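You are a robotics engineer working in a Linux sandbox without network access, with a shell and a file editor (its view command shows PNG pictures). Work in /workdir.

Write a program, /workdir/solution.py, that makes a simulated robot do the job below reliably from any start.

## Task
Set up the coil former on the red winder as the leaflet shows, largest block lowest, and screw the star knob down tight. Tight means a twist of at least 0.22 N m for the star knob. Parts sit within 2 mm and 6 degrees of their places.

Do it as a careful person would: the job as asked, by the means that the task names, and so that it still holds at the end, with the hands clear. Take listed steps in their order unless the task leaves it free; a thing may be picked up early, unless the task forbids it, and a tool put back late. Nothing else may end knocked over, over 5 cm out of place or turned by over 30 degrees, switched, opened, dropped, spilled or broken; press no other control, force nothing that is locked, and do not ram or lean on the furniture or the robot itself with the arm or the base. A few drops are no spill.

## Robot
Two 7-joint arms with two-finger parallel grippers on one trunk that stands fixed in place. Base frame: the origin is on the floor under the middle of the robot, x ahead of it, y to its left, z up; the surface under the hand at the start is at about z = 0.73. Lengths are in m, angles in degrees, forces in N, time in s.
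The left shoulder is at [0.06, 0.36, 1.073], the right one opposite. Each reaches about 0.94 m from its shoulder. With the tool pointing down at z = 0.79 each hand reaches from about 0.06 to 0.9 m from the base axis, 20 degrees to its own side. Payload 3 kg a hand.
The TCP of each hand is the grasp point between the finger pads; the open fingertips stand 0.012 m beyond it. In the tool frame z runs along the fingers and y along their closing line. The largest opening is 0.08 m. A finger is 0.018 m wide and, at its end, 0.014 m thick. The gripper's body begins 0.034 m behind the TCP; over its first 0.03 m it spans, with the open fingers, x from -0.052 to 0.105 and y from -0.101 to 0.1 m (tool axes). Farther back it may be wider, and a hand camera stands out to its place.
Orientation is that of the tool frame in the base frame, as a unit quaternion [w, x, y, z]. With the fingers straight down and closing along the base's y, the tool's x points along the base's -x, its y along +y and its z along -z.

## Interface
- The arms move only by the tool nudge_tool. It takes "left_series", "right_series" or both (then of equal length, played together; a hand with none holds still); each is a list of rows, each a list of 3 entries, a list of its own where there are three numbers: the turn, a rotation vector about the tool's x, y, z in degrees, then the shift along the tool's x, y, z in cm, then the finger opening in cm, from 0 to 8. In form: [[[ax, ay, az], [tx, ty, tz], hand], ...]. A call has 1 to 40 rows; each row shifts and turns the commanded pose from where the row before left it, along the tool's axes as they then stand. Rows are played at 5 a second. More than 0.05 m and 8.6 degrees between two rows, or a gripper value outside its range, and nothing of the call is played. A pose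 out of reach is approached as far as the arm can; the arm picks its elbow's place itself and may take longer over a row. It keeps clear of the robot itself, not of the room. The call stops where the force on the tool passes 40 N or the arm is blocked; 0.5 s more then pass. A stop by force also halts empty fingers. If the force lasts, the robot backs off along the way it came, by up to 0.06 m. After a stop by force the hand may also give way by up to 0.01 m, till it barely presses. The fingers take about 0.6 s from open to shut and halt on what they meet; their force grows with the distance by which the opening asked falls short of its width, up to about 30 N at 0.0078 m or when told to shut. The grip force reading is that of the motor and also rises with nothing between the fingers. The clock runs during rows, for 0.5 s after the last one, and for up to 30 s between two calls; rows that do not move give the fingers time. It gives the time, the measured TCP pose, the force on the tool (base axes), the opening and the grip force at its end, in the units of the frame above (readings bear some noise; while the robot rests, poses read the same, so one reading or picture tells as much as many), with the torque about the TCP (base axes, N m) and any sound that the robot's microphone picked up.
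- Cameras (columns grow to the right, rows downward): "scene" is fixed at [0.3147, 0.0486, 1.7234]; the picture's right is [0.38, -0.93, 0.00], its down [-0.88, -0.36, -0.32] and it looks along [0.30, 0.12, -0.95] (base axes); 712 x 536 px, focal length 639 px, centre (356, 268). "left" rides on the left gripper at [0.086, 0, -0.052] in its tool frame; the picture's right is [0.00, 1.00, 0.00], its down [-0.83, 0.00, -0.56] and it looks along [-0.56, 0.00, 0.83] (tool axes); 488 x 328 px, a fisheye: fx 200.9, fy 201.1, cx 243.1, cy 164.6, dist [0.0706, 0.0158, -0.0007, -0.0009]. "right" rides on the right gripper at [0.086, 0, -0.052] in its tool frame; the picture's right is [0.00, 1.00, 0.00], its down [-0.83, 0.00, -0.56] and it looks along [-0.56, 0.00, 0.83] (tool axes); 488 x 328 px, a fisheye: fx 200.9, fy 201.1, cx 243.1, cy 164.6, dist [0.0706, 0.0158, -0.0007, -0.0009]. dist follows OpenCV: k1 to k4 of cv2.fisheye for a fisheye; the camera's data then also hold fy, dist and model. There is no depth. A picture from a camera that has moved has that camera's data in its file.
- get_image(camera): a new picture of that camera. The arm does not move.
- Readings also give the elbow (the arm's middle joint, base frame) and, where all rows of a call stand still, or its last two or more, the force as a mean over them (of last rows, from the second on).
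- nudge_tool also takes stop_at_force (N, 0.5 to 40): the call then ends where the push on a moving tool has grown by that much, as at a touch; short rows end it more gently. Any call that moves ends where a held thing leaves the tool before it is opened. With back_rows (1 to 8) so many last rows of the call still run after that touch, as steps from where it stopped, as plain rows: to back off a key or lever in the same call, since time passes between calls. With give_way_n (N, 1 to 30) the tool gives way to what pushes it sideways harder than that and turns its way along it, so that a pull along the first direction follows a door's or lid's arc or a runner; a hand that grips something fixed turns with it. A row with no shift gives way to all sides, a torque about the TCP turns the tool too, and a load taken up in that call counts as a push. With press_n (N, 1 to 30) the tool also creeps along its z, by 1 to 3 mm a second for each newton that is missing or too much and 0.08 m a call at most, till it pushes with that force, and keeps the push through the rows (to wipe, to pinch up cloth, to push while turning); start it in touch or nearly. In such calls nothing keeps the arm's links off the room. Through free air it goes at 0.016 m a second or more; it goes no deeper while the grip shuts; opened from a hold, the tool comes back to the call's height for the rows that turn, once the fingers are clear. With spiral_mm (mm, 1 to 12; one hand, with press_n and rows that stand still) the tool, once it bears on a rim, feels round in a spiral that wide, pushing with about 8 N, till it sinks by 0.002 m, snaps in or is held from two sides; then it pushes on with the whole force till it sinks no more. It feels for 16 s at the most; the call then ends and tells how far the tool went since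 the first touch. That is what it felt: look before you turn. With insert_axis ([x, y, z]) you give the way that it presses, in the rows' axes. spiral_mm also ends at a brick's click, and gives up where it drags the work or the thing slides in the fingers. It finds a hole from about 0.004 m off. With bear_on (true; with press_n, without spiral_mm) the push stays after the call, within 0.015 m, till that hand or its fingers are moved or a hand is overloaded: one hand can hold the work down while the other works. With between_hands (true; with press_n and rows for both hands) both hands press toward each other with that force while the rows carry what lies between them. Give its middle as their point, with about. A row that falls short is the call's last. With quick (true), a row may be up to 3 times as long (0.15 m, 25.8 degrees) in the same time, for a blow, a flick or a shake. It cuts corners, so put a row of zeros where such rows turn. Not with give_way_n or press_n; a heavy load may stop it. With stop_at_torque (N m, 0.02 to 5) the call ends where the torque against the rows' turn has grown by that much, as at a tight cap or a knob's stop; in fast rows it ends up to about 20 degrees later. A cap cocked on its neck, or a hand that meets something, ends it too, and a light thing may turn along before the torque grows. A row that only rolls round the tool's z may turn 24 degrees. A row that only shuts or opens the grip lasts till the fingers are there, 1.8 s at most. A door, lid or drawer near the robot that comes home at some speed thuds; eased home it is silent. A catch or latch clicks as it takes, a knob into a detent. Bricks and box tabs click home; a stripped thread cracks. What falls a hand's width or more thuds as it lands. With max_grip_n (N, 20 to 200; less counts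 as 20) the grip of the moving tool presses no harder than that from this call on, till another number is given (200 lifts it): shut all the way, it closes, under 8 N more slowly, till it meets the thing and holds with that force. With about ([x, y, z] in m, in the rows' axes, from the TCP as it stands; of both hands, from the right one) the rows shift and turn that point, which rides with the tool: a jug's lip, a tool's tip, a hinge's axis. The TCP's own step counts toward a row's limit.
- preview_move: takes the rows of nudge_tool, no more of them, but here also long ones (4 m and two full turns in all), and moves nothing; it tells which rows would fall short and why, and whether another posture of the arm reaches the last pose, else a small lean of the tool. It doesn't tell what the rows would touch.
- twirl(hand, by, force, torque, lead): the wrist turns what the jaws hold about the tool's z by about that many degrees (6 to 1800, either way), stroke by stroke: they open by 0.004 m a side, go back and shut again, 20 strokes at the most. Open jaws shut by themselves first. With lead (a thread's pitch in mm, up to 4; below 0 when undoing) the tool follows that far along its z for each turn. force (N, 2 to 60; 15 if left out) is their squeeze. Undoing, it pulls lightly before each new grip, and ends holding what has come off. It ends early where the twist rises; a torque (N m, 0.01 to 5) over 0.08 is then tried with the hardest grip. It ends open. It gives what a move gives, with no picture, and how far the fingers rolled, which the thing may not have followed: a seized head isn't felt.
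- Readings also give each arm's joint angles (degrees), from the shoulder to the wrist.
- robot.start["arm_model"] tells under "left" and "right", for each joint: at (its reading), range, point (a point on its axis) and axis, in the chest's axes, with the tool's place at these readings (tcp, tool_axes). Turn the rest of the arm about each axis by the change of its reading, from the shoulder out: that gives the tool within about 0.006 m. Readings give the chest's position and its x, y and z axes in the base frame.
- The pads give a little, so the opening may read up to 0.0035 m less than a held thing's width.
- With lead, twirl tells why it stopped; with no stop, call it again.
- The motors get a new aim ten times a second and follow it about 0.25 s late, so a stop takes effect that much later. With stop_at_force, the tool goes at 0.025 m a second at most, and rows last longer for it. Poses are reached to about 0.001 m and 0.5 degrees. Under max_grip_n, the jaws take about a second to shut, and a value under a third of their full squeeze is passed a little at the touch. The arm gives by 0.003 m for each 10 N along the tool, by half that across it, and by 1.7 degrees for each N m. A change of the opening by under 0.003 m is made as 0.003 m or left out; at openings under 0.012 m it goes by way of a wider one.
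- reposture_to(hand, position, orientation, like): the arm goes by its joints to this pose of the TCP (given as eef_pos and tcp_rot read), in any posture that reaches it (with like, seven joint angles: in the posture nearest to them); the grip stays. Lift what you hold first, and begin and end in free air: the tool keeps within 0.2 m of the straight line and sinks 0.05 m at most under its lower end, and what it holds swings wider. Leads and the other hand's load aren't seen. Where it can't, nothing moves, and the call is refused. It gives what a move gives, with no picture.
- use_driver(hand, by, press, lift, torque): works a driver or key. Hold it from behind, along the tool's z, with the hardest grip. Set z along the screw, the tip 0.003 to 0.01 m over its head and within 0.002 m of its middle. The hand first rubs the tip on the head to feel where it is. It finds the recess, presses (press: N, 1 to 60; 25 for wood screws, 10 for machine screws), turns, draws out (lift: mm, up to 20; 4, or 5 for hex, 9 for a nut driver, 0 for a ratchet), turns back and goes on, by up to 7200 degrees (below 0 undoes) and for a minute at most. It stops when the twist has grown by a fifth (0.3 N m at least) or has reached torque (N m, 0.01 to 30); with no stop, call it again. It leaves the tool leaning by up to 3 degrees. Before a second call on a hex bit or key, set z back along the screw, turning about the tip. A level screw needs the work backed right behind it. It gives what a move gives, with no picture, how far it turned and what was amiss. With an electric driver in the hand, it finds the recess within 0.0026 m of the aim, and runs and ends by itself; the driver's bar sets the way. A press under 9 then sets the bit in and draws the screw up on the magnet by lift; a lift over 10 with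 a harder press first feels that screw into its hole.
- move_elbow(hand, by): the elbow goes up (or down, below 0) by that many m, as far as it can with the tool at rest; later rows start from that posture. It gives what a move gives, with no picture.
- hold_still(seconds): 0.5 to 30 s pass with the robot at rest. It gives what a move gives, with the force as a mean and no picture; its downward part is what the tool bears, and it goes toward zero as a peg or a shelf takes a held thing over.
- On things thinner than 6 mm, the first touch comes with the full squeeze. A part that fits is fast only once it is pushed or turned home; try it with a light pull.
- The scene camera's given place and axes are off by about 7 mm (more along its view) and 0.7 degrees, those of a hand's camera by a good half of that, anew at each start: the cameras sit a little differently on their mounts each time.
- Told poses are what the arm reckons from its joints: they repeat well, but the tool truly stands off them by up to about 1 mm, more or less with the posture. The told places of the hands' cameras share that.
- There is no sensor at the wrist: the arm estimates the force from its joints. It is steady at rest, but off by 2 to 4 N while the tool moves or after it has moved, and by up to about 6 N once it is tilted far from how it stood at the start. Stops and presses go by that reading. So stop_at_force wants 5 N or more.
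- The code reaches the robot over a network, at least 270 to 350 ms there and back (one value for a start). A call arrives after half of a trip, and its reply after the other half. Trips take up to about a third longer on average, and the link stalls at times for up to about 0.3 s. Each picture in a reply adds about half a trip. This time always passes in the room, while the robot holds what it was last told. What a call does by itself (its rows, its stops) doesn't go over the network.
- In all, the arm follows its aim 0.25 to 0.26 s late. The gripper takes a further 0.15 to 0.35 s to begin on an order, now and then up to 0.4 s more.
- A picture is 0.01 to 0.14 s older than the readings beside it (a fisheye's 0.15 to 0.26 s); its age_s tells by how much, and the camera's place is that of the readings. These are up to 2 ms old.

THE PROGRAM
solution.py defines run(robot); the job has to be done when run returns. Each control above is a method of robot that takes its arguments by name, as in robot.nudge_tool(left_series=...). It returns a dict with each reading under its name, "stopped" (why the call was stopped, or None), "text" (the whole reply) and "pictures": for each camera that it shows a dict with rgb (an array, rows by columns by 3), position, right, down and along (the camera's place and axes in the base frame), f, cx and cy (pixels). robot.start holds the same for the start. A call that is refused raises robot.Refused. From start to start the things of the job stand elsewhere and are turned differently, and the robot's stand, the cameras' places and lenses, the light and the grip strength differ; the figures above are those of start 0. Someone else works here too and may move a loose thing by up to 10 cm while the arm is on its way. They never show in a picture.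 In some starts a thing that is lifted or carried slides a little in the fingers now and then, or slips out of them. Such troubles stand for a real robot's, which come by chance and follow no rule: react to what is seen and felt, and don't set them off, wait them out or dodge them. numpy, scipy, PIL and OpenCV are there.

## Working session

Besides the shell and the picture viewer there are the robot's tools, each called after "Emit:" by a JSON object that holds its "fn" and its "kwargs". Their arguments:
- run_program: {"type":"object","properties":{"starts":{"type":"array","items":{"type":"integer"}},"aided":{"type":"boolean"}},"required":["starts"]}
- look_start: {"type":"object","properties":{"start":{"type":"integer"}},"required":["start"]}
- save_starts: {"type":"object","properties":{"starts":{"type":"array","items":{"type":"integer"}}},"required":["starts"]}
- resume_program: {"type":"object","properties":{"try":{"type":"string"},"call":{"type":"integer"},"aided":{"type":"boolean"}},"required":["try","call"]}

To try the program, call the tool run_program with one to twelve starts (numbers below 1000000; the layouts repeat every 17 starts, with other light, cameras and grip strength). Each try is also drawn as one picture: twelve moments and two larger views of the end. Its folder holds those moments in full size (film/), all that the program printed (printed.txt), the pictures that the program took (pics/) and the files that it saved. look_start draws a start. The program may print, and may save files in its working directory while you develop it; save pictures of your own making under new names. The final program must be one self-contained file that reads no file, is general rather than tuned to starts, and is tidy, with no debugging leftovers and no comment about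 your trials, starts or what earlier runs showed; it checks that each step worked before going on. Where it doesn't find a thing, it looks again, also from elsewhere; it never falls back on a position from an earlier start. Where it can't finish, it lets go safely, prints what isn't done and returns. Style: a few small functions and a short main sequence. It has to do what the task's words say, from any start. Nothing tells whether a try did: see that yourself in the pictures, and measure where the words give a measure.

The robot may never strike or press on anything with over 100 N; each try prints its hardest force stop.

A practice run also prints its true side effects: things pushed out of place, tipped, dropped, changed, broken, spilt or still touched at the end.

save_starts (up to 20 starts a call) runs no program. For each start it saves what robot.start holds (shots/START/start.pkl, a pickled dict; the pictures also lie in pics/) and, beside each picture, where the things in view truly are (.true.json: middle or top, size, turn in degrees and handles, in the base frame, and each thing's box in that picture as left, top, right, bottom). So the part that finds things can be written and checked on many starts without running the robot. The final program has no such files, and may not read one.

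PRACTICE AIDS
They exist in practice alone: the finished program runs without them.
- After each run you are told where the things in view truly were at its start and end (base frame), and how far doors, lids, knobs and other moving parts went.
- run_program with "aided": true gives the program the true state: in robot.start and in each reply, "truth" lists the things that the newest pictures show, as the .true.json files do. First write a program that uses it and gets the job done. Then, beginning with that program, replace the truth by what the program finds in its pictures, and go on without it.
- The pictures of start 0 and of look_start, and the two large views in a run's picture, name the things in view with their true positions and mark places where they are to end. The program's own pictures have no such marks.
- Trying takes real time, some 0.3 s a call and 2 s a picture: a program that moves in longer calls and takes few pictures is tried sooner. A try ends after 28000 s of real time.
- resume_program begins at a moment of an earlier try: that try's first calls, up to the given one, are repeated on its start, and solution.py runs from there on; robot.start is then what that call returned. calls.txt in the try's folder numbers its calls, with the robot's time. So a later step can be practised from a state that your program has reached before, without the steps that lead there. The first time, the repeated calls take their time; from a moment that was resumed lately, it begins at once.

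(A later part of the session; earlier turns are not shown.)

```bash
cd /workdir && sed -n 490,945p solution.py
```

```text
        pose, support = fit(shape, at_height(pose, spot[2]), pose, spread, views, solids, calibrate=True)
    return pose, support


# ------------------------------------------------------------------- hands

class Hand:
    """One arm with its gripper and camera."""

    def __init__(self, robot, name):
        self.robot, self.name, self.reply = robot, name, robot.start
        self.side = 1 if name == "left" else -1
        self.shoulder = np.add(robot.start["chest position"], [0.06, 0.36 * self.side, 0])
        self.parked = tool_at([0.35, 0.5 * self.side, 1.05])
        self.mount, self.calibrated = np.eye(4), False
        self.opening, self.load = WIDEST, None  # load: the held thing's pose in tool axes

    def reading(self, what):
        return self.reply[f"{self.name}_{what}"]

    @property
    def tool(self):
        turn = Rotation.from_quat(np.roll(self.reading("tcp_rot"), -1))
        return frame(self.reading("eef_pos"), turn.as_rotvec(degrees=True))

    @property
    def holding(self):
        return self.load is not None and self.reading("width") > 0.01

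    @property
    def wound_up(self):
        """Whether the elbow has swung so far aside that the shoulder may run into its stop."""
        return abs(self.reading("joint angles")[2]) > 75

    def look(self):
        picture = self.robot.get_image(camera=self.name)["pictures"][self.name]
        return View(picture, self.mount, self.tool, self.reading("width"))

    def easy_yaw(self, pose):
        """The tool's yaw at that place with the wrist in the middle of its range."""
        x, y, _ = pose[:3, 3] - self.shoulder
        return np.degrees(np.arctan2(y, x)) - 45 * self.side

    def coordinates(self, pose):
        """Place, yaw, pitch and roll as for tool_at, with the yaw in the wrist's range."""
        yaw, pitch, roll = Rotation.from_matrix((pose @ DOWN)[:3, :3]).as_euler("ZYX", degrees=True)
        easy = self.easy_yaw(pose)
        return np.r_[pose[:3, 3], easy + (yaw - easy + 180) % 360 - 180, pitch, -roll]

    def wrist_turn(self, pose):
        return self.coordinates(pose)[3] - self.easy_yaw(pose)

    def shoulder_from_wrist(self, pose):
        """The way from the wrist joint to the shoulder: its length, and its angle with the back of the tool."""
        x, y, z = placed(inv(pose), self.shoulder[None])[0]
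        aside, back = np.hypot(x, y) - 0.088, -z - 0.207
        return np.hypot(aside, back), np.arctan2(aside, back)

    def spare_reach(self, pose):
        return STRETCHED - self.shoulder_from_wrist(pose)[0]

    def reaches(self, pose, spare=0.0):
        """Whether the arm's joints allow the pose and the way down to it."""
        length, angle = self.shoulder_from_wrist(pose)
        overhead, _ = self.shoulder_from_wrist(at_height(pose, max(pose[2, 3], self.shoulder[2] - 0.2)))
        if overhead < FOLDED or length > STRETCHED - spare:
            return False
        bend = angle - np.arccos((length ** 2 + FOREARM ** 2 - UPPER_ARM ** 2) / (2 * length * FOREARM))
        outward = (pose[:3, 3] - self.shoulder)[:2]  # pointing far that way brings the wrist down
        return (np.degrees(bend) > -13 and abs(self.wrist_turn(pose)) < 150
                and pose[:2, 2] @ outward < 0.6 * norm(outward))

    def body(self, pose, opening):
        """Points all over the gripper and the wrist, with the tool at that pose."""
        x, y, _ = placed(inv(pose), self.shoulder[None] + [0, 0, 0.3])[0]
        wrist = pose @ spin(z=np.degrees(np.arctan2(y, x)) + 6 * self.side)
        return np.r_[placed(pose, hand_points(opening)), placed(wrist, WRIST)]

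    def order(self, control, **arguments):
        """Calls one of the robot's controls; returns why the call was stopped, if it was."""
        try:
            self.reply = control(**arguments)
        except self.robot.Refused as refusal:
            raise Setback(refusal) from None
        if "left the tool" in (self.reply["stopped"] or ""):
            self.load = None
        return self.reply["stopped"]

    def play(self, steps, **options):
        """Plays relative poses as rows."""
        rows = [[turn_of(step).tolist(), (100 * step[:3, 3]).tolist(), 100 * float(self.opening)] for step in steps]
        return self.order(self.robot.nudge_tool, **{f"{self.name}_series": rows}, **options)

    def path(self, goal, pace=1.0):
        a, b = self.coordinates(self.tool), self.coordinates(goal)
        count = int(max(norm((b - a)[:3]) / 0.045, abs(b - a)[3:].sum() / 8.4) / pace) + 1
        return [tool_at(c[:3], *c[3:]) for c in np.linspace(a, b, count + 1)]

    def glide(self, goal, pace=1.0, **options):
        """Moves straight toward the goal; returns whether something stopped the move."""
        path = self.path(goal, pace)
        steps = [inv(before) @ after for before, after in zip(path, path[1:])] + [STILL]
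        return any(self.play(steps[i:i + 40], **options) for i in range(0, len(steps), 40))

    def move(self, goal, pace=1.0, within=0.004, **options):
        for _ in range(3):
            if self.glide(goal, pace, **options):
                raise Setback(self.reply["stopped"])
            if apart(self.tool, goal) < within:
                break
        if apart(self.tool, goal) > 0.01:
            raise Setback(f"the {self.name} hand fell short")

    def creep(self, goal):
        """Moves slowly toward the goal, up to a touch; returns whether it got about there."""
        self.glide(goal, 0.035, stop_at_force=8)
        return apart(self.tool, goal) < 0.005

    def press(self, steps, **options):
        """Plays relative poses while bearing lightly down."""
        self.play(steps, press_n=8, insert_axis=(-self.tool[2, :3]).tolist(), **options)

    def unwind(self):
        with suppress(Setback):
            self.order(self.robot.reposture_to, hand=self.name, position=self.reading("eef_pos"),
                       orientation=self.reading("tcp_rot"), like=[0, 0, 0, 120, 0, 60, -45])

    def set_fingers(self, opening):
        self.opening = min(opening, WIDEST)
        self.play([STILL] * 4)


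# ------------------------------------------------------------------- bench

class Bench:
    """The two hands, and what is known about the things on the table."""

    def __init__(self, robot):
        self.left, self.right = self.hands = Hand(robot, "left"), Hand(robot, "right")
        self.table, self.places, self.rack, self.overviews = TABLE_ABOUT, {}, [], []
        self.loose, self.last_seen, self.tried_grips = [LEAFLET, *STACK, KNOB], {}, []

    def fixtures(self):
        return [(shape.slabs, pose) for shape, pose in self.places.items() if shape not in self.loose]

    def obstacles(self, but=None):
        return self.rack + [(shape.slabs, pose) for shape, pose in self.places.items() if shape is not but]

    def board(self):
        return [([BOARD], pose) for _, pose in self.rack]

    def floor(self, points):
        """How low fingertips may go at these places."""
        over_board = gap(self.board(), points * [1, 1, 0]) < 0.006
        return self.table + over_board * BOARD.high + 0.0008

    def sights(self, shape, views, z):
        return [(view, view.evidence(shape.colour, self.fixtures(), z)) for view in views]

    def locate(self, shape, guess, spread, views, tries=4):
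        return locate(shape, guess, spread, self.sights(shape, views, guess[2, 3]), self.fixtures(), tries)

    def seat(self, shape):
        """Where a thing belongs on the winder."""
        below = STACK[:[*STACK, KNOB].index(shape)]
        return self.places[WINDER] @ shift(z=FACEPLATE + sum(s.top - s.bottom for s in below) - shape.bottom)

    def fix(self, shape, pose):
        self.loose.remove(shape)
        self.places[shape] = pose

    def travel(self, hand, goal):
        """Takes the hand to the goal, or over it, high enough to clear everything."""
        safe, pace = self.table + TRAVEL, 1
        if hand.holding:
            safe, pace = safe + 0.06 * max(norm((pose @ hand.load)[:2, 2]) for pose in (hand.tool, goal)), 0.7
        if hand.tool[2, 3] < safe - 0.005:
            hand.move(at_height(hand.tool, safe), pace / 2)
        goal = at_height(goal, max(safe, goal[2, 3]))
        if min(map(hand.spare_reach, hand.path(goal)[1:-1]), default=1) < 0:
            inward = shift(*(hand.shoulder - hand.tool[:3, 3])[:2] / 8)
            hand.move(inward @ hand.tool, pace)
            hand.move(inward @ goal, pace)
        if apart(hand.tool, goal) > 0.003 or norm(turn_of(inv(hand.tool) @ goal)) > 1:
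            hand.move(goal, pace)

    def call_in(self, hand):
        """Parks the other hand, to give this one room; an arm that is wound up is set straight back there."""
        for other in self.hands:
            if apart(other.tool, other.parked) > 0.02 and (other is not hand or other.wound_up):
                self.travel(other, other.parked)
                if other.wound_up:
                    other.unwind()

    def look_at(self, hand, spot, turn=0, pitch=0, height=TRAVEL):
        """A view from over the spot, or from as near to it as the hand can safely get."""
        self.call_in(hand)
        goal = tool_at([*spot[:2], self.table + height], hand.easy_yaw(shift(*spot)) + turn * hand.side, pitch)
        swept = prism(circle(0.12), 0.03, 0.1)[:, :3]
        for _ in range(60):
            if not hand.reaches(goal, 0.01) or gap(self.obstacles(), swept + goal[:3, 3]) < 0.02:
                goal[:2, 3] += 0.03 * (hand.shoulder + [0.36, 0, 0] - goal[:3, 3])[:2]
        with suppress(Setback):
            self.travel(hand, goal)
        return hand.look()

    def review(self, views):
        """Forgets the loose things that the views show to be gone."""
        for shape in [shape for shape in self.loose if shape in self.places]:
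            pose = self.places[shape]
            sights = showing(shape, pose, self.sights(shape, views, self.table))
            if sights and apart(sights[0][0].camera, pose) < 0.45 and match(shape, pose[None], sights)[0] < 0.25:
                del self.places[shape]

    def finds(self, shape, views, rests, spread, tries=1, level=0):
        """Yields (score, pose, shape) for all that looks like the thing in two of the views or more."""
        sights, tried = self.sights(shape, views, self.table + level), []
        guesses = [guess for sight in sights for guess in candidates(shape, sight, self.table + level, rests)]
        for _, guess in sorted(guesses, key=first, reverse=True):
            if level and apart(guess, self.seat(shape)) > 0.12:
                continue
            near = showing(shape, guess, sights)
            fresh = all(apart(guess, other) > 0.01 or tilt_of(inv(other) @ guess) > 20 for other in tried)
            if fresh and len(near) > 1 and match(shape, guess[None], near)[0] > 0.15:
                tried.append(guess)
                yield *locate(shape, guess, spread, near, self.fixtures(), tries), shape

    def on_stud(self, pose):
        return norm((pose - self.places[WINDER])[:2, 3]) < 0.004 and pose[2, 3] > self.table + FACEPLATE

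    def could_rest(self, shape, pose):
        """Whether the thing would be borne by the table or something else there, without being inside it."""
        core = placed(pose, np.c_[rectangle(0.6 * shape.length, 0.02), np.zeros(4)])
        hull, others = placed(pose, shape.hull), self.obstacles(shape)
        height = hull[:, 2].min() - self.table
        return (height > -0.006 and min(height - RIB, gap(others, hull)) < 0.006
                and all(apart(pose, other) > 0.0035 for other in self.places.values())
                and gap(others, core, rising=False) > -0.003)

    def search(self, views, shapes):
        """Looks for those of the things that are missing; the best fits get their places first."""
        finds = [find for shape in shapes if shape not in self.places
                 for find in self.finds(shape, views, level_poses(shape), LEANING if shape is LEAFLET else LYING)]
        for score, pose, shape in sorted(finds, key=first, reverse=True):
            if score > SURE and shape not in self.places and all(apart(pose, p) > 0.025 for p in self.places.values()):
                self.places[shape] = pose

    def likeliest(self, shape, views):
        """The best (score, pose) for a thing that may have fallen and lie any way up."""
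        finds = [(score + 0.05, pose) for score, pose, _ in self.finds(shape, views, level_poses(shape), LYING)]
        for level in (0, self.seat(shape)[2, 3] + shape.bottom - self.table, PIN_TOP):
            for score, pose, _ in self.finds(shape, views, fallen_poses(shape), TUMBLED, 2, level):
                finds.append((score, pose @ DOWN if tilt_of(pose) > 90 and shape is not KNOB else pose))
        return max(((score - max(apart(pose, views[0].tool) - 0.35, 0) / 3, pose) for score, pose in finds
                    if self.could_rest(shape, pose)), key=first, default=(0, STILL))

    def views_of(self, spot):
        views = [self.look_at(self.left, spot, turn, height=TRAVEL + 0.02) for turn in (-105, 10, 120)]
        self.review(views)
        return views

    def find(self, shape):
        """Looks where the thing was last seen, and then all over the table, until it is found."""
        winder, best = self.places[WINDER][:3, 3], (0, None)
        for n, spot in enumerate([self.last_seen.get(shape, winder), winder, *LOOKOUTS]):
            if shape not in self.places or LEAFLET not in self.places:
                views = self.views_of(spot)
                self.search(views, [other for other in self.loose if other is not shape])
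            if shape not in self.places:
                score, pose = self.likeliest(shape, views)
                if score > max(LIKELY, best[0]) and norm(pose[:2, 3] - spot[:2]) > 0.1:
                    glimpse, (score, pose) = pose, self.likeliest(shape, self.views_of(pose[:3, 3]))
                    score *= apart(pose, glimpse) < 0.25
                best = max(best, (score, pose), key=first)
                if best[0] > SURE + np.interp(n, (0, 2, 7), (0.1, 0, LIKELY - SURE)):
                    self.places[shape] = best[1]
        if shape not in self.places:
            raise Unfinished(f"the {shape.name} is nowhere to be seen")

    def look_round(self, hand, spot):
        stations = (-115, 0), (-35, 0), (-35, 25), (50, -15), (50, 25), (120, 0)
        return [self.look_at(hand, spot, turn, pitch) for turn, pitch in stations]

    def survey(self):
        """Finds the winder, calibrates the left camera on it, and finds the loose things."""
        self.overviews = [self.look_at(self.left, spot, 55, 15, 0.27) for spot in LOOKOUTS[:3]]
        patches = [view.patch("red", self.table + 0.02) for view in self.overviews]
        for _, spot in sorted(patches, key=first, reverse=True):
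            views = self.look_round(self.left, spot + [0.03, 0, 0])
            pose, support = calibrate(WINDER, spot + [0.03, 0, -0.02], BOLTED, views, [])
            if support > SURE:
                break
        else:
            raise Unfinished("the red winder is nowhere to be seen")
        handle = np.linspace([0.052, 0.075, 0.03], [0.052, 0.1, 0.03], 9)
        self.places[WINDER] = max(pose, pose @ spin(z=180),
                                  key=lambda p: sum(view.share("black", placed(p, handle)) for view in views))
        self.table, self.left.calibrated = pose[2, 3], True
        self.search(self.overviews + views[::5], self.loose)
        plates = [self.places[shape] for shape in STACK[1::2] if shape in self.places]
        if sum(plate[2, 3] > self.table + RIB / 2 for plate in plates) == 3:
            yaw = np.unwrap([yaw_of(plate) for plate in plates], period=180).mean()
            self.rack = [(RACK, at_height(frame(np.mean(plates, 0)[:3, 3], (0, 0, yaw)), self.table))]


# ---------------------------------------------------------------- planning

Grip = namedtuple("Grip", "cost hand tool span opening slide")
LEANS = np.array([tool_at((0, 0, 0), 0, pitch, roll) for pitch in range(-24, 57) for roll in range(-40, 41, 2)])


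def righting(load):
    """The tool's lean that holds the load most nearly upright, just over the table."""
    return LEANS[(LEANS[:, 2] @ load[:, 2] - LEANS[:, 1, 2] ** 2 / 2).argmax()]


def squared(shape, load):
    """The load's pose once the pads have turned its sides flat against them."""
    side = load[:3, abs(load[1, :3] * [1, 1.5, 1]).argmax()]
    turn = np.degrees(np.arcsin(np.cross(side * np.sign(side[1]), [0, 1, 0]))) * [1, 0, shape is not KNOB]
    return frame((0, 0, 0.008), turn) @ shift(z=-0.008) @ load


def grip_styles(shape):
    """Ways to take hold, the plainest first: (cost, offset along the thing, yaw, pitch, roll)."""
    if shape is KNOB:
        holds = [(1 - yaw % 36 / 18, 0, yaw) for yaw in range(0, 360, 18)]  # best with a lobe against a pad
    else:
        skews = [0, 7, -7, 14, -14, 20, -20, 25, -25] + [35, -35, 45, -45] * (shape.width < 0.05)
        straight = (shape.length - shape.width) / 2  # beyond it, the round end slips out of the pads
        ends = straight - np.maximum(shape.width / 2 * np.radians(np.abs(skews)) - 0.006, 0)
        holds = [(60 * abs(offset) + (abs(skew) / 14) ** 1.3, offset, skew + half)
                 for skew, end in zip(skews, ends) for offset, half in product(np.linspace(-end, end, 7), (0, 180))]
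        holds += [(4, 0, 90), (4, 0, 270)]
    return sorted((cost + abs(pitch) / 16 + abs(roll) / 4, offset, yaw, pitch, roll) for cost, offset, yaw in holds
                  for pitch, roll in product(range(-32, 33, 4), range(-12, 13, 4)))


def grip_pose(bench, shape, offset, yaw, pitch, roll):
    """The tool's pose for a style of grip and the span it has to straddle; None if it wouldn't hold."""
    place = bench.places[shape]
    face = place @ shift(offset, 0, shape.top)
    if tilt_of(place) > OVERTURNED:
        middle = place @ (shift(z=0.005) if shape is KNOB else shift(offset))
        heading = np.degrees(np.arctan2(place[1, 2], place[0, 2]))
        face = frame(middle[:3, 3], (0, 0, heading + 90)) @ shift(z=0 if shape is KNOB else shape.width / 2 - 0.003)
    depth = 0.0085 if shape is STACK[0] else 0.0115  # the stud keeps the palm from going far down
    tip = [0, 0, -depth - shape.width / 2 * np.sin(np.radians(abs(roll)))]
    tool = face @ tool_at(tip, yaw, pitch, roll) @ shift(z=-FINGERTIP)
    x, y, _ = placed(inv(tool) @ place, shape.hull).T
    y = y[abs(x) < 0.012]
    tool, span = tool @ shift(y=(y.min() + y.max()) / 2), round(np.ptp(y), 3)
    points = hand_points(span + 0.012)
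    lift = max(bench.floor(placed(tool, points[points[:, 2] > 0.01])) - placed(tool, points)[:, 2].min(), 0)
    if lift < depth - (shape is not KNOB) * min(0.005, shape.top - 0.0005) and span < WIDEST - 0.0035:
        return shift(z=lift) @ tool, span


def free_runs(bench, shape, slack=0.0005):
    """For each level direction, the shifts that a thing can make before it runs into another."""
    hull, others = placed(bench.places[shape], shape.hull), bench.obstacles(shape) + bench.board()
    tight = min(gap(others, hull, rising=False), 0.002) - slack
    return [list(takewhile(lambda slide: gap(others, hull + slide, rising=False) > tight,
                           np.outer(np.arange(0, 0.09, 0.005), spin(z=heading)[:3, 0])))
            for heading in yaw_of(bench.places[shape]) + np.arange(0, 360, 15)]


def slides_out(bench, shape):
    """The shortest level shifts after which a thing can be lifted straight up."""
    hull, others = placed(bench.places[shape], shape.hull), bench.obstacles(shape)
    roof = hull + [0, 0, 0.01]
    if gap(others, roof) > 0.002:
        return [np.zeros(3)]
    runs = [[slide for slide in run if gap(others, roof + slide) > 0.005] for run in free_runs(bench, shape)]
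    return sorted((slide for run in runs for slide in run[:3:2]), key=norm)


def way_out(hand, tool, hull, others, slides):
    """The first of the slides that frees a gripped hull and that the shut fingers can make, or None."""
    body, roof = hand.body(tool, round(np.ptp(hull[:, 1]), 3)), placed(tool, hull) + [0, 0, 0.01]
    for slide in slides:
        if (all(gap(others, body + slide * part) > 0.001 for part in (0.5, 1))
                and gap(others, roof + slide) > 0.001 and hand.reaches(shift(*slide) @ tool)):
            return slide


def plan_grip(bench, shape, hands):
    """The plainest grip that one of the hands can reach with room to spare, or None."""
    place, slides, best = bench.places[shape], slides_out(bench, shape), None
    others = [solid for solid in bench.obstacles(shape) if gap([solid], place[None, :3, 3]) < 0.2]
    for cost, *style in grip_styles(shape):
        if best and cost > best.cost:
            break
        tool, span = grip_pose(bench, shape, *style) or (None, 0)
        hand = next((hand for hand in hands if span and hand.reaches(tool)), None)
        if not hand or tilt_of(tool @ DOWN) > OVERTURNED or gap(others, hand.body(tool, span)) < 0.0015:
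            continue
        load = inv(tool) @ place
        slide = way_out(hand, tool, placed(squared(shape, load), shape.hull), others, slides)
        cost += 3 * (gap(others, placed(tool @ squared(shape, load), shape.hull * [1, 1, 0.3]), rising=False) < -0.001)
        lean = righting(load)  # rolled far to a side, the hand cannot set its load down low
        cost += max(tilt_of(lean @ load) - 15, 0) / 5 + 8 * abs(lean[1, 2])
        cost += 2 * (hand is bench.right) + abs(hand.wrist_turn(tool)) / 400 + max(2 - 200 * hand.spare_reach(tool), 0)
        cost += sum(3 for bad in bench.tried_grips if apart(bad, tool) < 0.012 and abs(bad[:, 1] @ tool[:, 1]) > 0.96)
        for play in (0.02, 0.01, 0.005):
            opening = min(round(span + play, 3), WIDEST)
            room = gap(others, hand.body(tool, opening))
            total = cost + 300 * max(0.009 - room, 0) + 0.01 / play - 0.5
            if slide is not None and room > 0.0015 and not (best and total >= best.cost):
                best = Grip(total, hand, tool, span, opening, slide)
    return best


def plan_push(bench, shape):
    """For a thing too hemmed in to grip: a hand, its pose with shut fingertips behind it, and the way out."""
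    hull, others, options = placed(bench.places[shape], shape.hull), bench.obstacles(shape), []
    for run in (run for run in free_runs(bench, shape, 0.004) if len(run) > 5):
        rear, way = hull[np.argsort(hull @ run[-1])[:12]], run[-1]
        tip = rear.mean(0) - run[4]
        track = np.vstack([tip + run + [*side, 0] for side in circle(0.012)])
        tip[2] = max(bench.floor(track) + 0.0012, hull[:, 2].min() + 0.0025)
        gain = gap(others, (hull + way)[np.argsort(hull @ way)[len(hull) // 2:]]) + (norm(way) - way[0]) / 4
        for hand, yaw, pitch in product(bench.hands, range(0, 360, 30), (0, 16, -16, 32)):
            tool = tool_at(tip, yaw, pitch) @ shift(0.009 * np.sign(pitch), 0, -FINGERTIP)
            if tip[2] < rear[:, 2].max() and hand.reaches(tool) and hand.reaches(shift(*way) @ tool):
                room = min(gap(others, hand.body(tool, 0) + slide) for slide in run[::-3] + run[:1])
                merit = gain + 3 * min(room, 0.01) - abs(pitch) / 1000 + hand.side / 100
                options += [(merit, hand, tool, way)] * int(room > 0.002)
    if not options:
        raise Setback(f"there is no room to get at the {shape.name}")
    return max(options, key=first)[1:]


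def plan_rest(bench, hand, shape):
    """The tool's pose for laying the held thing on bare mat, in easy reach of the left hand."""
    patch, options = np.c_[np.r_[circle(0.04), circle(0.08), circle(0.15)], np.zeros(36)], []
    under, lean = np.r_[hand_points(WIDEST), placed(hand.load, shape.hull)], righting(hand.load)
    lean = shift(z=0.002 - placed(lean, under)[:, 2].min()) @ lean
    for x, y in product(np.arange(0.42, 0.64, 0.03), np.arange(-0.1, 0.5, 0.03)):
        spot = np.array([x, y, bench.table])
        bare = max(view.share("mat", spot + patch) for view in bench.overviews)
        room = min(gap(bench.obstacles(shape), spot[None]), 0.14)
        for turn in range(-150, 181, 30):
            tool = frame(spot, (0, 0, hand.coordinates(hand.tool)[3] + turn)) @ lean
            if hand.reaches(tool) and bench.left.reaches(tool_at(spot - [0, 0, 0.05], -60)):
                clear = min(gap(bench.obstacles(shape), hand.body(tool, WIDEST)), 0.04)
                effort = apart(tool, hand.tool) / 4 + abs(turn) / 1000
                options.append((2 * bare + 10 * room + 30 * clear - effort, tool))
    return max(options, key=first)[1]


def plan_threading(bench, shape):
    """The left tool's pose with its load seated, and how far short of that the hand has to stop.

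    None if the thing has to be gripped anew first.
    """
```

```bash
cd /workdir && sed -n 945,1215p solution.py; grep -n 'debug(' dev/p*.py
```

```text
    """
    hand, seat = bench.left, bench.seat(shape)
    level = inv(hand.load)
    turns = [-yaw_of(level @ DOWN)] if shape is KNOB else [0, 180]
    tool = min((seat @ spin(z=turn) @ level for turn in turns), key=lambda t: abs(hand.wrist_turn(t)))
    body = hand.body(tool, round(shape.width + 0.012, 3))
    short = next(z for z in np.arange(0, 0.2, 0.001) if gap(bench.obstacles(shape), body + [0, 0, z]) > 0.0025)
    aside, lean = norm((level @ shift(z=0.008))[:2, 3]), tilt_of(level @ DOWN)
    plain = aside < 0.004 and lean < 4 if shape is KNOB else aside < 0.012 and lean < 28
    return (tool, short) if plain and short < 0.028 and hand.reaches(tool) else None


# ------------------------------------------------------------------- steps

def confirm(bench, shape, views):
    """Refines a thing's place from close views."""
    score, pose = bench.locate(shape, bench.places[shape], LYING, views)
    if score < LIKELY:
        raise Setback(f"the {shape.name} is no longer where it was")
    if tilt_of(pose) < OVERTURNED:
        bench.places[shape] = pose
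    bench.review(views)


def calibrate_on(bench, hand, shape):
    spot = bench.places[shape][:3, 3]
    _, support = calibrate(shape, spot, LYING, bench.look_round(hand, spot), bench.fixtures())
    hand.calibrated = support > SURE
    if not hand.calibrated:
        hand.mount[:] = STILL


def push_clear(bench, shape):
    hand, tool, way = plan_push(bench, shape)
    bench.call_in(hand)
    hand.opening = 0
    bench.travel(hand, tool)
    hand.move(shift(z=0.03) @ tool, 0.5)
    if hand.creep(tool):
        hand.creep(shift(*way) @ tool)
    bench.travel(hand, hand.tool)


def approach(bench, shape, hands):
    """Plans a grip and takes the open hand over it."""
    if shape not in bench.places:
        raise Setback(f"the {shape.name} has been moved")
    bench.last_seen[shape] = bench.places[shape][:3, 3]
    grip = len(bench.tried_grips) < 3 and plan_grip(bench, shape, hands)
    if not grip:
        bench.tried_grips.clear()
        push_clear(bench, shape)
        raise Setback(f"there was no room to grip the {shape.name}")
    if not grip.hand.calibrated:
        calibrate_on(bench, grip.hand, shape)
    bench.call_in(grip.hand)
    grip.hand.opening = grip.opening
    bench.travel(grip.hand, grip.tool)
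    return grip


def measure_load(bench, hand, shape):
    """Sees how the thing sits in the fingers, which may have squared it or let it slide."""
    views = [hand.look()]
    score, pose = max((bench.locate(shape, hand.tool @ load, HELD, views, tries)
                       for load, tries in ((hand.load, 4), (squared(shape, hand.load), 20))), key=first)
    if score < LIKELY or not hand.holding:
        raise Setback(f"the {shape.name} is not properly in the hand")
    hand.load = inv(hand.tool) @ pose


def pick_up(bench, shape):
    """Grips the thing and lifts it; returns whether the left hand has it the right way up."""
    hand = approach(bench, shape, bench.hands).hand
    confirm(bench, shape, [hand.look()])
    grip = approach(bench, shape, [hand])
    bench.tried_grips.append(grip.tool)
    hand.move(shift(z=0.03) @ grip.tool, 0.6, within=0.0015)
    bench.review([hand.look()])
    if shape not in bench.places:
        raise Setback(f"the {shape.name} has been moved")
    if not hand.creep(grip.tool):
        raise Setback(f"the fingers met something on their way to the {shape.name}")
    hand.set_fingers(0)
    if not 0.01 < hand.reading("width") < grip.span + 0.004:
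        raise Setback(f"the fingers missed the {shape.name}")
    load = inv(hand.tool) @ bench.places.pop(shape)
    if grip.slide.any():
        hand.move(frame(grip.slide + [0, 0, 0.001]) @ hand.tool, stop_at_force=12)
    hand.move(shift(z=0.04) @ hand.tool, 0.25, stop_at_force=15)
    hand.load = load
    bench.tried_grips.clear()
    bench.travel(hand, hand.tool)
    if tilt_of(hand.tool @ hand.load) > OVERTURNED:
        return False
    measure_load(bench, hand, shape)
    return hand is bench.left


def let_go(bench, hand, by=0.02):
    """Opens the fingers and draws the hand straight up."""
    hand.load = None
    hand.set_fingers(hand.reading("width") + by)
    bench.travel(hand, hand.tool)


def lay_down(bench, hand, shape):
    """Lays the held thing on a clear part of the mat, as upright as the hand can."""
    tool = plan_rest(bench, hand, shape)
    bench.travel(hand, tool)
    hand.move(shift(z=0.03) @ tool, 0.5)
    hand.creep(tool)
    if hand.holding and tilt_of(pose := hand.tool @ hand.load) < 30:
        bench.places[shape] = frame([*pose[:2, 3], bench.table - shape.bottom], (0, 0, yaw_of(pose)))
    let_go(bench, hand, WIDEST)


def free_hands(bench, shape):
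    for hand in bench.hands:
        if hand.opening == 0:
            for _ in range(3):
                with suppress(Setback):
                    if hand.holding:
                        lay_down(bench, hand, shape)
            with suppress(Setback):
                if hand.opening == 0:
                    let_go(bench, hand)
            bench.last_seen[shape] = hand.tool[:3, 3]


def thread(bench, shape):
    """Feels the held thing onto the stud and pins; returns whether it went on."""
    hand, seat = bench.left, bench.seat(shape)
    entry = bench.table + STUD_TOP - (seat[2, 3] + shape.bottom)
    for turn, spiral in ((0, 2), (1.2, 3), (-1.2, 4)):
        plan = hand.holding and plan_threading(bench, shape)
        if plan:
            bench.travel(hand, plan[0])
            measure_load(bench, hand, shape)
            plan = plan_threading(bench, shape)
        if not plan:
            break
        tool, short = seat @ spin(z=turn) @ inv(seat) @ plan[0], plan[1]
        hand.move(shift(z=max(entry + 0.005, short and short + SPIRAL_TRAVEL)) @ tool, 0.3, within=0.001)
        hand.press([STILL] * 5, spiral_mm=spiral)
        sunk = entry - (hand.tool - tool)[2, 3]
        if sunk > 0.002 + (0 if shape is KNOB else STUD_TOP - PIN_TOP):
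            return True
    return False


def put_on(bench, shape):
    """Brings a thing onto the stud; returns False if it has to be gripped anew for that."""
    bench.find(shape)
    place = bench.places[shape]
    if (bench.on_stud(place) and tilt_of(place) < 10) or (pick_up(bench, shape) and thread(bench, shape)):
        bench.fix(shape, bench.seat(shape))
    return shape not in bench.loose


def is_seated(bench, shape):
    """Looks whether a thing lies in its seat; one that isn't on the stud counts as loose again."""
    seat = bench.seat(shape)
    views = [bench.look_at(bench.left, seat[:3, 3], turn, 10) for turn in (-35, 55)]
    bench.loose.append(shape)
    bench.last_seen[shape] = bench.places.pop(shape)[:3, 3]
    guesses = np.array([seat @ shift(z=z) for z in np.arange(0, 0.07, 0.001)])
    guess = guesses[match(shape, guesses, bench.sights(shape, views, seat[2, 3])).argmax()]
    turns = range(0, 72, 12) if shape is KNOB else [0]
    score, pose = max((bench.locate(shape, guess @ spin(z=turn), THREADED, views) for turn in turns), key=first)
    if score > SURE - 0.06:
        bench.fix(shape, pose)
    return shape not in bench.loose and -0.003 < (pose - seat)[2, 3] < 0.0015


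def tamp(bench, shape):
    """Presses lightly with the fingertips on both ends of a part that hangs on the pins."""
    hand, seat = bench.left, bench.seat(shape)
    hand.opening = 0.014
    for end in (0.032, -0.032):
        tool = seat @ shift(end, 0, shape.top + FINGERTIP) @ DOWN
        bench.travel(hand, tool)
        hand.creep(tool)


def stack(bench, shape):
    """Puts a part on the winder; returns whether it lies on the one before."""
    if shape not in bench.loose:
        tamp(bench, shape)
    elif put_on(bench, shape):
        let_go(bench, bench.left)
    return shape not in bench.loose and is_seated(bench, shape)


def reach_knob(bench):
    """Takes the open fingers round the knob on the stud."""
    hand = bench.left
    grips = [grip_pose(bench, KNOB, 0, yaw, 0, 0) for yaw in range(18, 360, 36)]
    tool, span = min(grips, key=lambda grip: abs(hand.wrist_turn(grip[0])))
    tool = tool_at(tool[:3, 3], yaw_of(tool @ DOWN))
    hand.opening = span + 0.02
    bench.travel(hand, tool)
    hand.move(tool, stop_at_force=8)


def run_down(bench):
    """Spins the knob down its thread until the twist rises."""
    hand = bench.left
    for _ in range(4):
        if hand.order(hand.robot.twirl, hand=hand.name, by=900, force=15, torque=AIM_NM, lead=THREAD_MM):
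            break
    let_go(bench, hand)


def feel_twist(hand):
    """Turns the knob on a little with the hardest grip; returns the twist that ends on letting go."""
    hand.set_fingers(0)
    hand.play([spin(z=1)] * 3)
    twist = hand.reading("moment")[2]
    hand.set_fingers(KNOB.width + 0.015)
    twist -= hand.reading("moment")[2]
    hand.play([spin(z=-2), STILL])
    return twist


def screw_tight(bench, knob):
    """Screws the knob down; returns whether it is felt to be tight and seen to sit."""
    if knob in bench.loose and not put_on(bench, knob):
        return False
    if not bench.left.holding:
        reach_knob(bench)
    run_down(bench)
    if not is_seated(bench, knob):
        return False
    reach_knob(bench)
    twist = np.mean([feel_twist(bench.left) for _ in range(6)][2:])
    print(f"The star knob takes a twist of {twist:.2f} N m.")
    return is_seated(bench, knob) and twist > TIGHT_NM + 0.08


def persist(bench, step, shape):
    """Repeats a step until it has worked, freeing the hands in between."""
    for _ in range(20):
        try:
            if step(bench, shape):
                return
        except Setback as setback:
            print(f"Trying again: {setback}.")
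            if shape in bench.loose:
                bench.places.pop(shape, None)
        free_hands(bench, shape)
    raise Unfinished(f"the {shape.name} could not be {'screwed tight' if shape is KNOB else 'seated'}")


def run(robot):
    bench, shape = Bench(robot), STACK[0]
    try:
        bench.survey()
        for shape in (*STACK, KNOB):
            persist(bench, screw_tight if shape is KNOB else stack, shape)
    except (Unfinished, Setback) as trouble:
        missing = [thing.name for thing in (*STACK, KNOB) if thing in bench.loose]
        print(f"Not done: {trouble}. Not on the winder: {', '.join(missing) or 'nothing'}.")
        free_hands(bench, shape)
    with suppress(Setback):
        bench.call_in(None)
dev/p3_bench.py:144:                debug("likeliest", shape.name, score, pose)
dev/p5_steps.py:8:    debug("confirm", shape.name, score, pose)
dev/p5_steps.py:19:    debug("calibrated", support, _, hand.mount)
dev/p5_steps.py:27:    debug("push", hand.name, hand.coordinates(tool), way)
dev/p5_steps.py:47:    debug("grip", grip.hand.name, grip.cost, grip.hand.coordinates(grip.tool), grip.opening, grip.slide)
dev/p5_steps.py:61:    debug("load", score, inv(hand.tool @ DOWN) @ pose, "was", DOWN @ hand.load, hand.reading("width"))
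dev/p5_steps.py:105:    debug("rest", hand.coordinates(tool), tool @ hand.load)
dev/p5_steps.py:143:        debug("threaded", sunk * 1000, "short", short * 1000, "entry", entry * 1000, inv(tool) @ hand.tool, hand.reply.get('the left tool went since the first touch'))
dev/p5_steps.py:168:    debug("seat", shape.name, score, inv(seat) @ pose)
dev/p5_steps.py:210:    debug("twirl", _, hand.tool, hand.reply.get("fingers rolled"))
dev/p5_steps.py:219:    debug("snug", twist, hand.reading("width"), hand.reading("gripper_force"))
```

Emit:
{"fn": "run_program", "kwargs": {"starts": [119,120,121,122,123,124,125,126,127,128,129,130]}}

```text
start 119: the program ran to its end; ended at 714 s after 200 calls; force stops 0; side effects: none; picture: runs/030_start119/film.png
truly, at the start (base frame, m): large former block middle [0.525, 0.168, 0.738], turned 59.0 degrees; divider plate middle [0.585, 0.407, 0.746], turned -93.0 degrees; medium former block middle [0.611, -0.022, 0.738], turned 86.0 degrees; divider plate middle [0.68, 0.41, 0.746], turned -90.0 degrees; small former block middle [0.768, 0.176, 0.738], turned 43.0 degrees; cheek plate middle [0.77, 0.41, 0.747], turned -90.0 degrees; star knob middle [0.691, -0.051, 0.741], turned 172.0 degrees
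truly, at the end (base frame, m): large former block middle [0.63, 0.22, 0.81], turned -90.0 degrees; divider plate middle [0.63, 0.22, 0.84], turned -90.0 degrees; medium former block middle [0.63, 0.22, 0.83], turned 90.0 degrees; divider plate middle [0.63, 0.22, 0.82], turned -90.0 degrees; small former block middle [0.63, 0.221, 0.85], turned -90.0 degrees; cheek plate middle [0.63, 0.221, 0.861], turned -90.0 degrees; star knob middle [0.63, 0.22, 0.875], turned 114.0 degrees
The star knob takes a twist of 0.73 N m.

start 120: the program ran to its end; ended at 810 s after 237 calls; force stops 0; side effects: none; picture: runs/030_start120/film.png
truly, at the start (base frame, m): large former block middle [0.754, 0.227, 0.738], turned 101.0 degrees; divider plate middle [0.59, 0.41, 0.746], turned -90.0 degrees; medium former block middle [0.748, 0.022, 0.738], turned -100.0 degrees; divider plate middle [0.685, 0.414, 0.746], turned -86.0 degrees; small former block middle [0.559, 0.235, 0.738], turned 103.0 degrees; cheek plate middle [0.764, 0.419, 0.747], turned -91.0 degrees; star knob middle [0.58, 0.14, 0.741], turned -30.0 degrees
truly, at the end (base frame, m): large former block middle [0.63, 0.22, 0.81], turned 90.0 degrees; divider plate middle [0.63, 0.22, 0.84], turned -90.0 degrees; medium former block middle [0.63, 0.22, 0.83], turned -90.0 degrees; divider plate middle [0.63, 0.22, 0.82], turned -90.0 degrees; small former block middle [0.63, 0.22, 0.85], turned 90.0 degrees; cheek plate middle [0.63, 0.22, 0.861], turned -90.0 degrees; star knob middle [0.63, 0.22, 0.875], turned -98.0 degrees
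The star knob takes a twist of 0.46 N m.

start 121: the program ran to its end; ended at 915 s after 268 calls; force stops 0; side effects: none; picture: runs/030_start121/film.png
truly, at the start (base frame, m): large former block middle [0.781, -0.113, 0.738], turned 81.0 degrees; divider plate middle [0.64, 0.26, 0.746], turned -90.0 degrees; medium former block middle [0.764, 0.009, 0.738], turned 85.0 degrees; divider plate middle [0.722, 0.259, 0.746], turned -90.0 degrees; small former block middle [0.467, -0.159, 0.738], turned 142.0 degrees; cheek plate middle [0.82, 0.26, 0.747], turned -90.0 degrees; star knob middle [0.616, 0.005, 0.741], turned 31.0 degrees
truly, at the end (base frame, m): large former block middle [0.68, 0.07, 0.81], turned 90.0 degrees; divider plate middle [0.68, 0.07, 0.84], turned -90.0 degrees; medium former block middle [0.68, 0.07, 0.83], turned 90.0 degrees; divider plate middle [0.68, 0.07, 0.82], turned -90.0 degrees; small former block middle [0.68, 0.07, 0.85], turned 90.0 degrees; cheek plate middle [0.68, 0.07, 0.861], turned -90.0 degrees; star knob middle [0.68, 0.07, 0.875], turned -29.0 degrees
The star knob takes a twist of 0.62 N m.

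start 122: the program ran to its end; ended at 728 s after 209 calls; force stops 0; side effects: none; picture: runs/030_start122/film.png
truly, at the start (base frame, m): large former block middle [0.63, 0.104, 0.738], turned -8.0 degrees; divider plate middle [0.69, 0.41, 0.746], turned -90.0 degrees; medium former block middle [0.861, 0.101, 0.738], turned 24.0 degrees; divider plate middle [0.785, 0.407, 0.746], turned -91.0 degrees; small former block middle [0.529, -0.009, 0.738], turned -64.0 degrees; cheek plate middle [0.873, 0.411, 0.747], turned -93.0 degrees; star knob middle [0.622, 0.196, 0.741], turned 121.0 degrees
truly, at the end (base frame, m): large former block middle [0.73, 0.221, 0.81], turned -90.0 degrees; divider plate middle [0.73, 0.221, 0.82], turned -90.0 degrees; medium former block middle [0.73, 0.22, 0.83], turned -90.0 degrees; divider plate middle [0.73, 0.22, 0.84], turned -90.0 degrees; small former block middle [0.73, 0.22, 0.85], turned -91.0 degrees; cheek plate middle [0.73, 0.221, 0.861], turned -91.0 degrees; star knob middle [0.73, 0.22, 0.875], turned -35.0 degrees
The star knob takes a twist of 0.56 N m.

start 123: the program ran to its end; ended at 762 s after 224 calls; force stops 0; side effects: none; picture: runs/030_start123/film.png
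truly, at the start (base frame, m): large former block middle [0.564, 0.251, 0.738], turned 38.0 degrees; divider plate middle [0.64, 0.41, 0.746], turned -90.0 degrees; medium former block middle [0.66, 0.06, 0.738], turned 14.0 degrees; divider plate middle [0.721, 0.416, 0.746], turned -89.0 degrees; small former block middle [0.756, -0.136, 0.738], turned 70.0 degrees; cheek plate middle [0.82, 0.418, 0.747], turned -76.0 degrees; star knob middle [0.794, 0.084, 0.741], turned -160.0 degrees
truly, at the end (base frame, m): large former block middle [0.68, 0.22, 0.81], turned -90.0 degrees; divider plate middle [0.68, 0.22, 0.84], turned -90.0 degrees; medium former block middle [0.68, 0.22, 0.83], turned 90.0 degrees; divider plate middle [0.68, 0.22, 0.82], turned -90.0 degrees; small former block middle [0.68, 0.22, 0.85], turned 91.0 degrees; cheek plate middle [0.68, 0.22, 0.861], turned -90.0 degrees; star knob middle [0.68, 0.22, 0.875], turned 149.0 degrees
The star knob takes a twist of 0.61 N m.

start 124: the program ran to its end; ended at 802 s after 232 calls; force stops 0; side effects: none; picture: runs/030_start124/film.png
truly, at the start (base frame, m): large former block middle [0.675, -0.056, 0.738], turned -107.0 degrees; divider plate middle [0.59, 0.31, 0.746], turned -90.0 degrees; medium former block middle [0.502, 0.076, 0.738], turned 2.0 degrees; divider plate middle [0.686, 0.312, 0.746], turned -88.0 degrees; small former block middle [0.657, -0.21, 0.738], turned 116.0 degrees; cheek plate middle [0.77, 0.31, 0.747], turned -90.0 degrees; star knob middle [0.747, 0.083, 0.742], turned -71.0 degrees
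truly, at the end (base frame, m): large former block middle [0.63, 0.12, 0.81], turned -91.0 degrees; divider plate middle [0.63, 0.12, 0.84], turned -90.0 degrees; medium former block middle [0.63, 0.12, 0.83], turned -91.0 degrees; divider plate middle [0.63, 0.12, 0.82], turned -91.0 degrees; small former block middle [0.63, 0.12, 0.85], turned 90.0 degrees; cheek plate middle [0.63, 0.12, 0.861], turned -90.0 degrees; star knob middle [0.63, 0.12, 0.875], turned -101.0 degrees
The star knob takes a twist of 0.57 N m.

start 125: the program ran to its end; ended at 806 s after 229 calls; force stops 0; side effects: none; picture: runs/030_start125/film.png
truly, at the start (base frame, m): large former block middle [0.735, -0.005, 0.738], turned 108.0 degrees; divider plate middle [0.59, 0.21, 0.746], turned -90.0 degrees; medium former block middle [0.46, 0.07, 0.738], turned 42.0 degrees; divider plate middle [0.68, 0.21, 0.746], turned -90.0 degrees; small former block middle [0.543, -0.136, 0.738], turned 32.0 degrees; cheek plate middle [0.771, 0.217, 0.747], turned -91.0 degrees; star knob middle [0.755, 0.111, 0.741], turned 108.0 degrees
truly, at the end (base frame, m): large former block middle [0.63, 0.02, 0.81], turned 90.0 degrees; divider plate middle [0.63, 0.02, 0.84], turned -90.0 degrees; medium former block middle [0.63, 0.02, 0.83], turned 90.0 degrees; divider plate middle [0.63, 0.02, 0.82], turned -90.0 degrees; small former block middle [0.63, 0.02, 0.85], turned 90.0 degrees; cheek plate middle [0.63, 0.02, 0.861], turned -90.0 degrees; star knob middle [0.63, 0.02, 0.875], turned 80.0 degrees
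The star knob takes a twist of 0.58 N m.

start 126: the program ran to its end; ended at 683 s after 195 calls; force stops 1, the hardest at 40 N; side effects: none; picture: runs/030_start126/film.png
truly, at the start (base frame, m): large former block middle [0.779, 0.272, 0.738], turned -171.0 degrees; divider plate middle [0.59, 0.46, 0.746], turned -90.0 degrees; medium former block middle [0.677, 0.135, 0.738], turned 39.0 degrees; divider plate middle [0.68, 0.46, 0.746], turned -90.0 degrees; small former block middle [0.774, 0.022, 0.738], turned -65.0 degrees; cheek plate middle [0.764, 0.469, 0.747], turned -90.0 degrees; star knob middle [0.646, 0.025, 0.741], turned -68.0 degrees
truly, at the end (base frame, m): large former block middle [0.63, 0.27, 0.81], turned 90.0 degrees; divider plate middle [0.63, 0.27, 0.82], turned -90.0 degrees; medium former block middle [0.63, 0.27, 0.83], turned 90.0 degrees; divider plate middle [0.63, 0.27, 0.84], turned -90.0 degrees; small former block middle [0.63, 0.27, 0.85], turned -90.0 degrees; cheek plate middle [0.63, 0.27, 0.861], turned -89.0 degrees; star knob middle [0.63, 0.27, 0.875], turned -147.0 degrees
The star knob takes a twist of 0.56 N m.

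start 127: the program ran to its end; ended at 655 s after 188 calls; force stops 0; side effects: none; picture: runs/030_start127/film.png
truly, at the start (base frame, m): large former block middle [0.586, 0.342, 0.738], turned 33.0 degrees; divider plate middle [0.69, 0.46, 0.746], turned -90.0 degrees; medium former block middle [0.648, -0.014, 0.738], turned 15.0 degrees; divider plate middle [0.78, 0.453, 0.746], turned -86.0 degrees; small former block middle [0.673, 0.111, 0.738], turned -142.0 degrees; cheek plate middle [0.877, 0.468, 0.747], turned -89.0 degrees; star knob middle [0.569, 0.231, 0.741], turned -166.0 degrees
truly, at the end (base frame, m): large former block middle [0.73, 0.27, 0.81], turned -90.0 degrees; divider plate middle [0.73, 0.27, 0.84], turned -90.0 degrees; medium former block middle [0.73, 0.27, 0.83], turned 90.0 degrees; divider plate middle [0.73, 0.27, 0.82], turned -90.0 degrees; small former block middle [0.73, 0.27, 0.85], turned -90.0 degrees; cheek plate middle [0.73, 0.27, 0.861], turned -90.0 degrees; star knob middle [0.73, 0.27, 0.875], turned 118.0 degrees
The star knob takes a twist of 0.56 N m.

start 128: the program ran to its end; ended at 667 s after 192 calls; force stops 0; side effects: none; picture: runs/030_start128/film.png
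truly, at the start (base frame, m): large former block middle [0.611, -0.209, 0.738], turned -77.0 degrees; divider plate middle [0.59, 0.31, 0.746], turned -90.0 degrees; medium former block middle [0.746, 0.057, 0.738], turned 113.0 degrees; divider plate middle [0.689, 0.315, 0.746], turned -91.0 degrees; small former block middle [0.688, -0.061, 0.738], turned 126.0 degrees; cheek plate middle [0.77, 0.31, 0.747], turned -90.0 degrees; star knob middle [0.477, 0.01, 0.741], turned -178.0 degrees
truly, at the end (base frame, m): large former block middle [0.63, 0.12, 0.81], turned -90.0 degrees; divider plate middle [0.63, 0.12, 0.84], turned -90.0 degrees; medium former block middle [0.63, 0.12, 0.83], turned 90.0 degrees; divider plate middle [0.63, 0.12, 0.82], turned -90.0 degrees; small former block middle [0.63, 0.12, 0.85], turned 91.0 degrees; cheek plate middle [0.63, 0.12, 0.861], turned -89.0 degrees; star knob middle [0.63, 0.12, 0.875], turned 109.0 degrees
The star knob takes a twist of 0.65 N m.

start 129: the program ran to its end; ended at 751 s after 225 calls; force stops 1, the hardest at 40 N; side effects: none; picture: runs/030_start129/film.png
truly, at the start (base frame, m): large former block middle [0.607, -0.149, 0.738], turned 144.0 degrees; divider plate middle [0.695, 0.414, 0.746], turned -96.0 degrees; medium former block middle [0.771, -0.015, 0.738], turned 68.0 degrees; divider plate middle [0.777, 0.416, 0.746], turned -92.0 degrees; small former block middle [0.726, 0.085, 0.738], turned -142.0 degrees; cheek plate middle [0.865, 0.405, 0.747], turned -92.0 degrees; star knob middle [0.665, -0.043, 0.741], turned -73.0 degrees
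truly, at the end (base frame, m): large former block middle [0.73, 0.22, 0.81], turned 90.0 degrees; divider plate middle [0.73, 0.22, 0.82], turned -90.0 degrees; medium former block middle [0.73, 0.22, 0.83], turned 90.0 degrees; divider plate middle [0.73, 0.22, 0.84], turned -90.0 degrees; small former block middle [0.73, 0.22, 0.85], turned -90.0 degrees; cheek plate middle [0.73, 0.22, 0.861], turned -90.0 degrees; star knob middle [0.73, 0.22, 0.875], turned -153.0 degrees
The star knob takes a twist of 0.64 N m.

start 130: the program ran to its end; ended at 881 s after 278 calls; force stops 0; side effects: none; picture: runs/030_start130/film.png
truly, at the start (base frame, m): large former block middle [0.662, -0.031, 0.738], turned -7.0 degrees; divider plate middle [0.64, 0.31, 0.746], turned -90.0 degrees; medium former block middle [0.544, 0.234, 0.738], turned -62.0 degrees; divider plate middle [0.733, 0.314, 0.746], turned -91.0 degrees; small former block middle [0.762, -0.159, 0.738], turned -1.0 degrees; cheek plate middle [0.821, 0.309, 0.747], turned -85.0 degrees; star knob middle [0.799, 0.101, 0.741], turned -92.0 degrees
truly, at the end (base frame, m): large former block middle [0.68, 0.12, 0.81], turned -90.0 degrees; divider plate middle [0.68, 0.12, 0.84], turned -90.0 degrees; medium former block middle [0.68, 0.12, 0.83], turned -90.0 degrees; divider plate middle [0.68, 0.121, 0.82], turned -90.0 degrees; small former block middle [0.68, 0.121, 0.85], turned -90.0 degrees; cheek plate middle [0.68, 0.121, 0.861], turned -90.0 degrees; star knob middle [0.68, 0.12, 0.875], turned -136.0 degrees
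The star knob takes a twist of 0.02 N m.
The star knob takes a twist of 0.48 N m.
```

```bash
cd /workdir/runs; ls 030_start126; head -5 030_start126/calls.txt | cut -c1-300; for s in 126 129; do echo == $s; grep -n -i -E 'stop|force' 030_start$s/calls.txt | cut -c1-260 | head -60; done
```

```text
calls.txt
film
film.png
pics
printed.txt
solution.py
1 2.9 s nudge_tool
2 4.6 s nudge_tool
3 5.1 s get_image
4 7.7 s nudge_tool
5 8.0 s get_image
== 126
== 129
```

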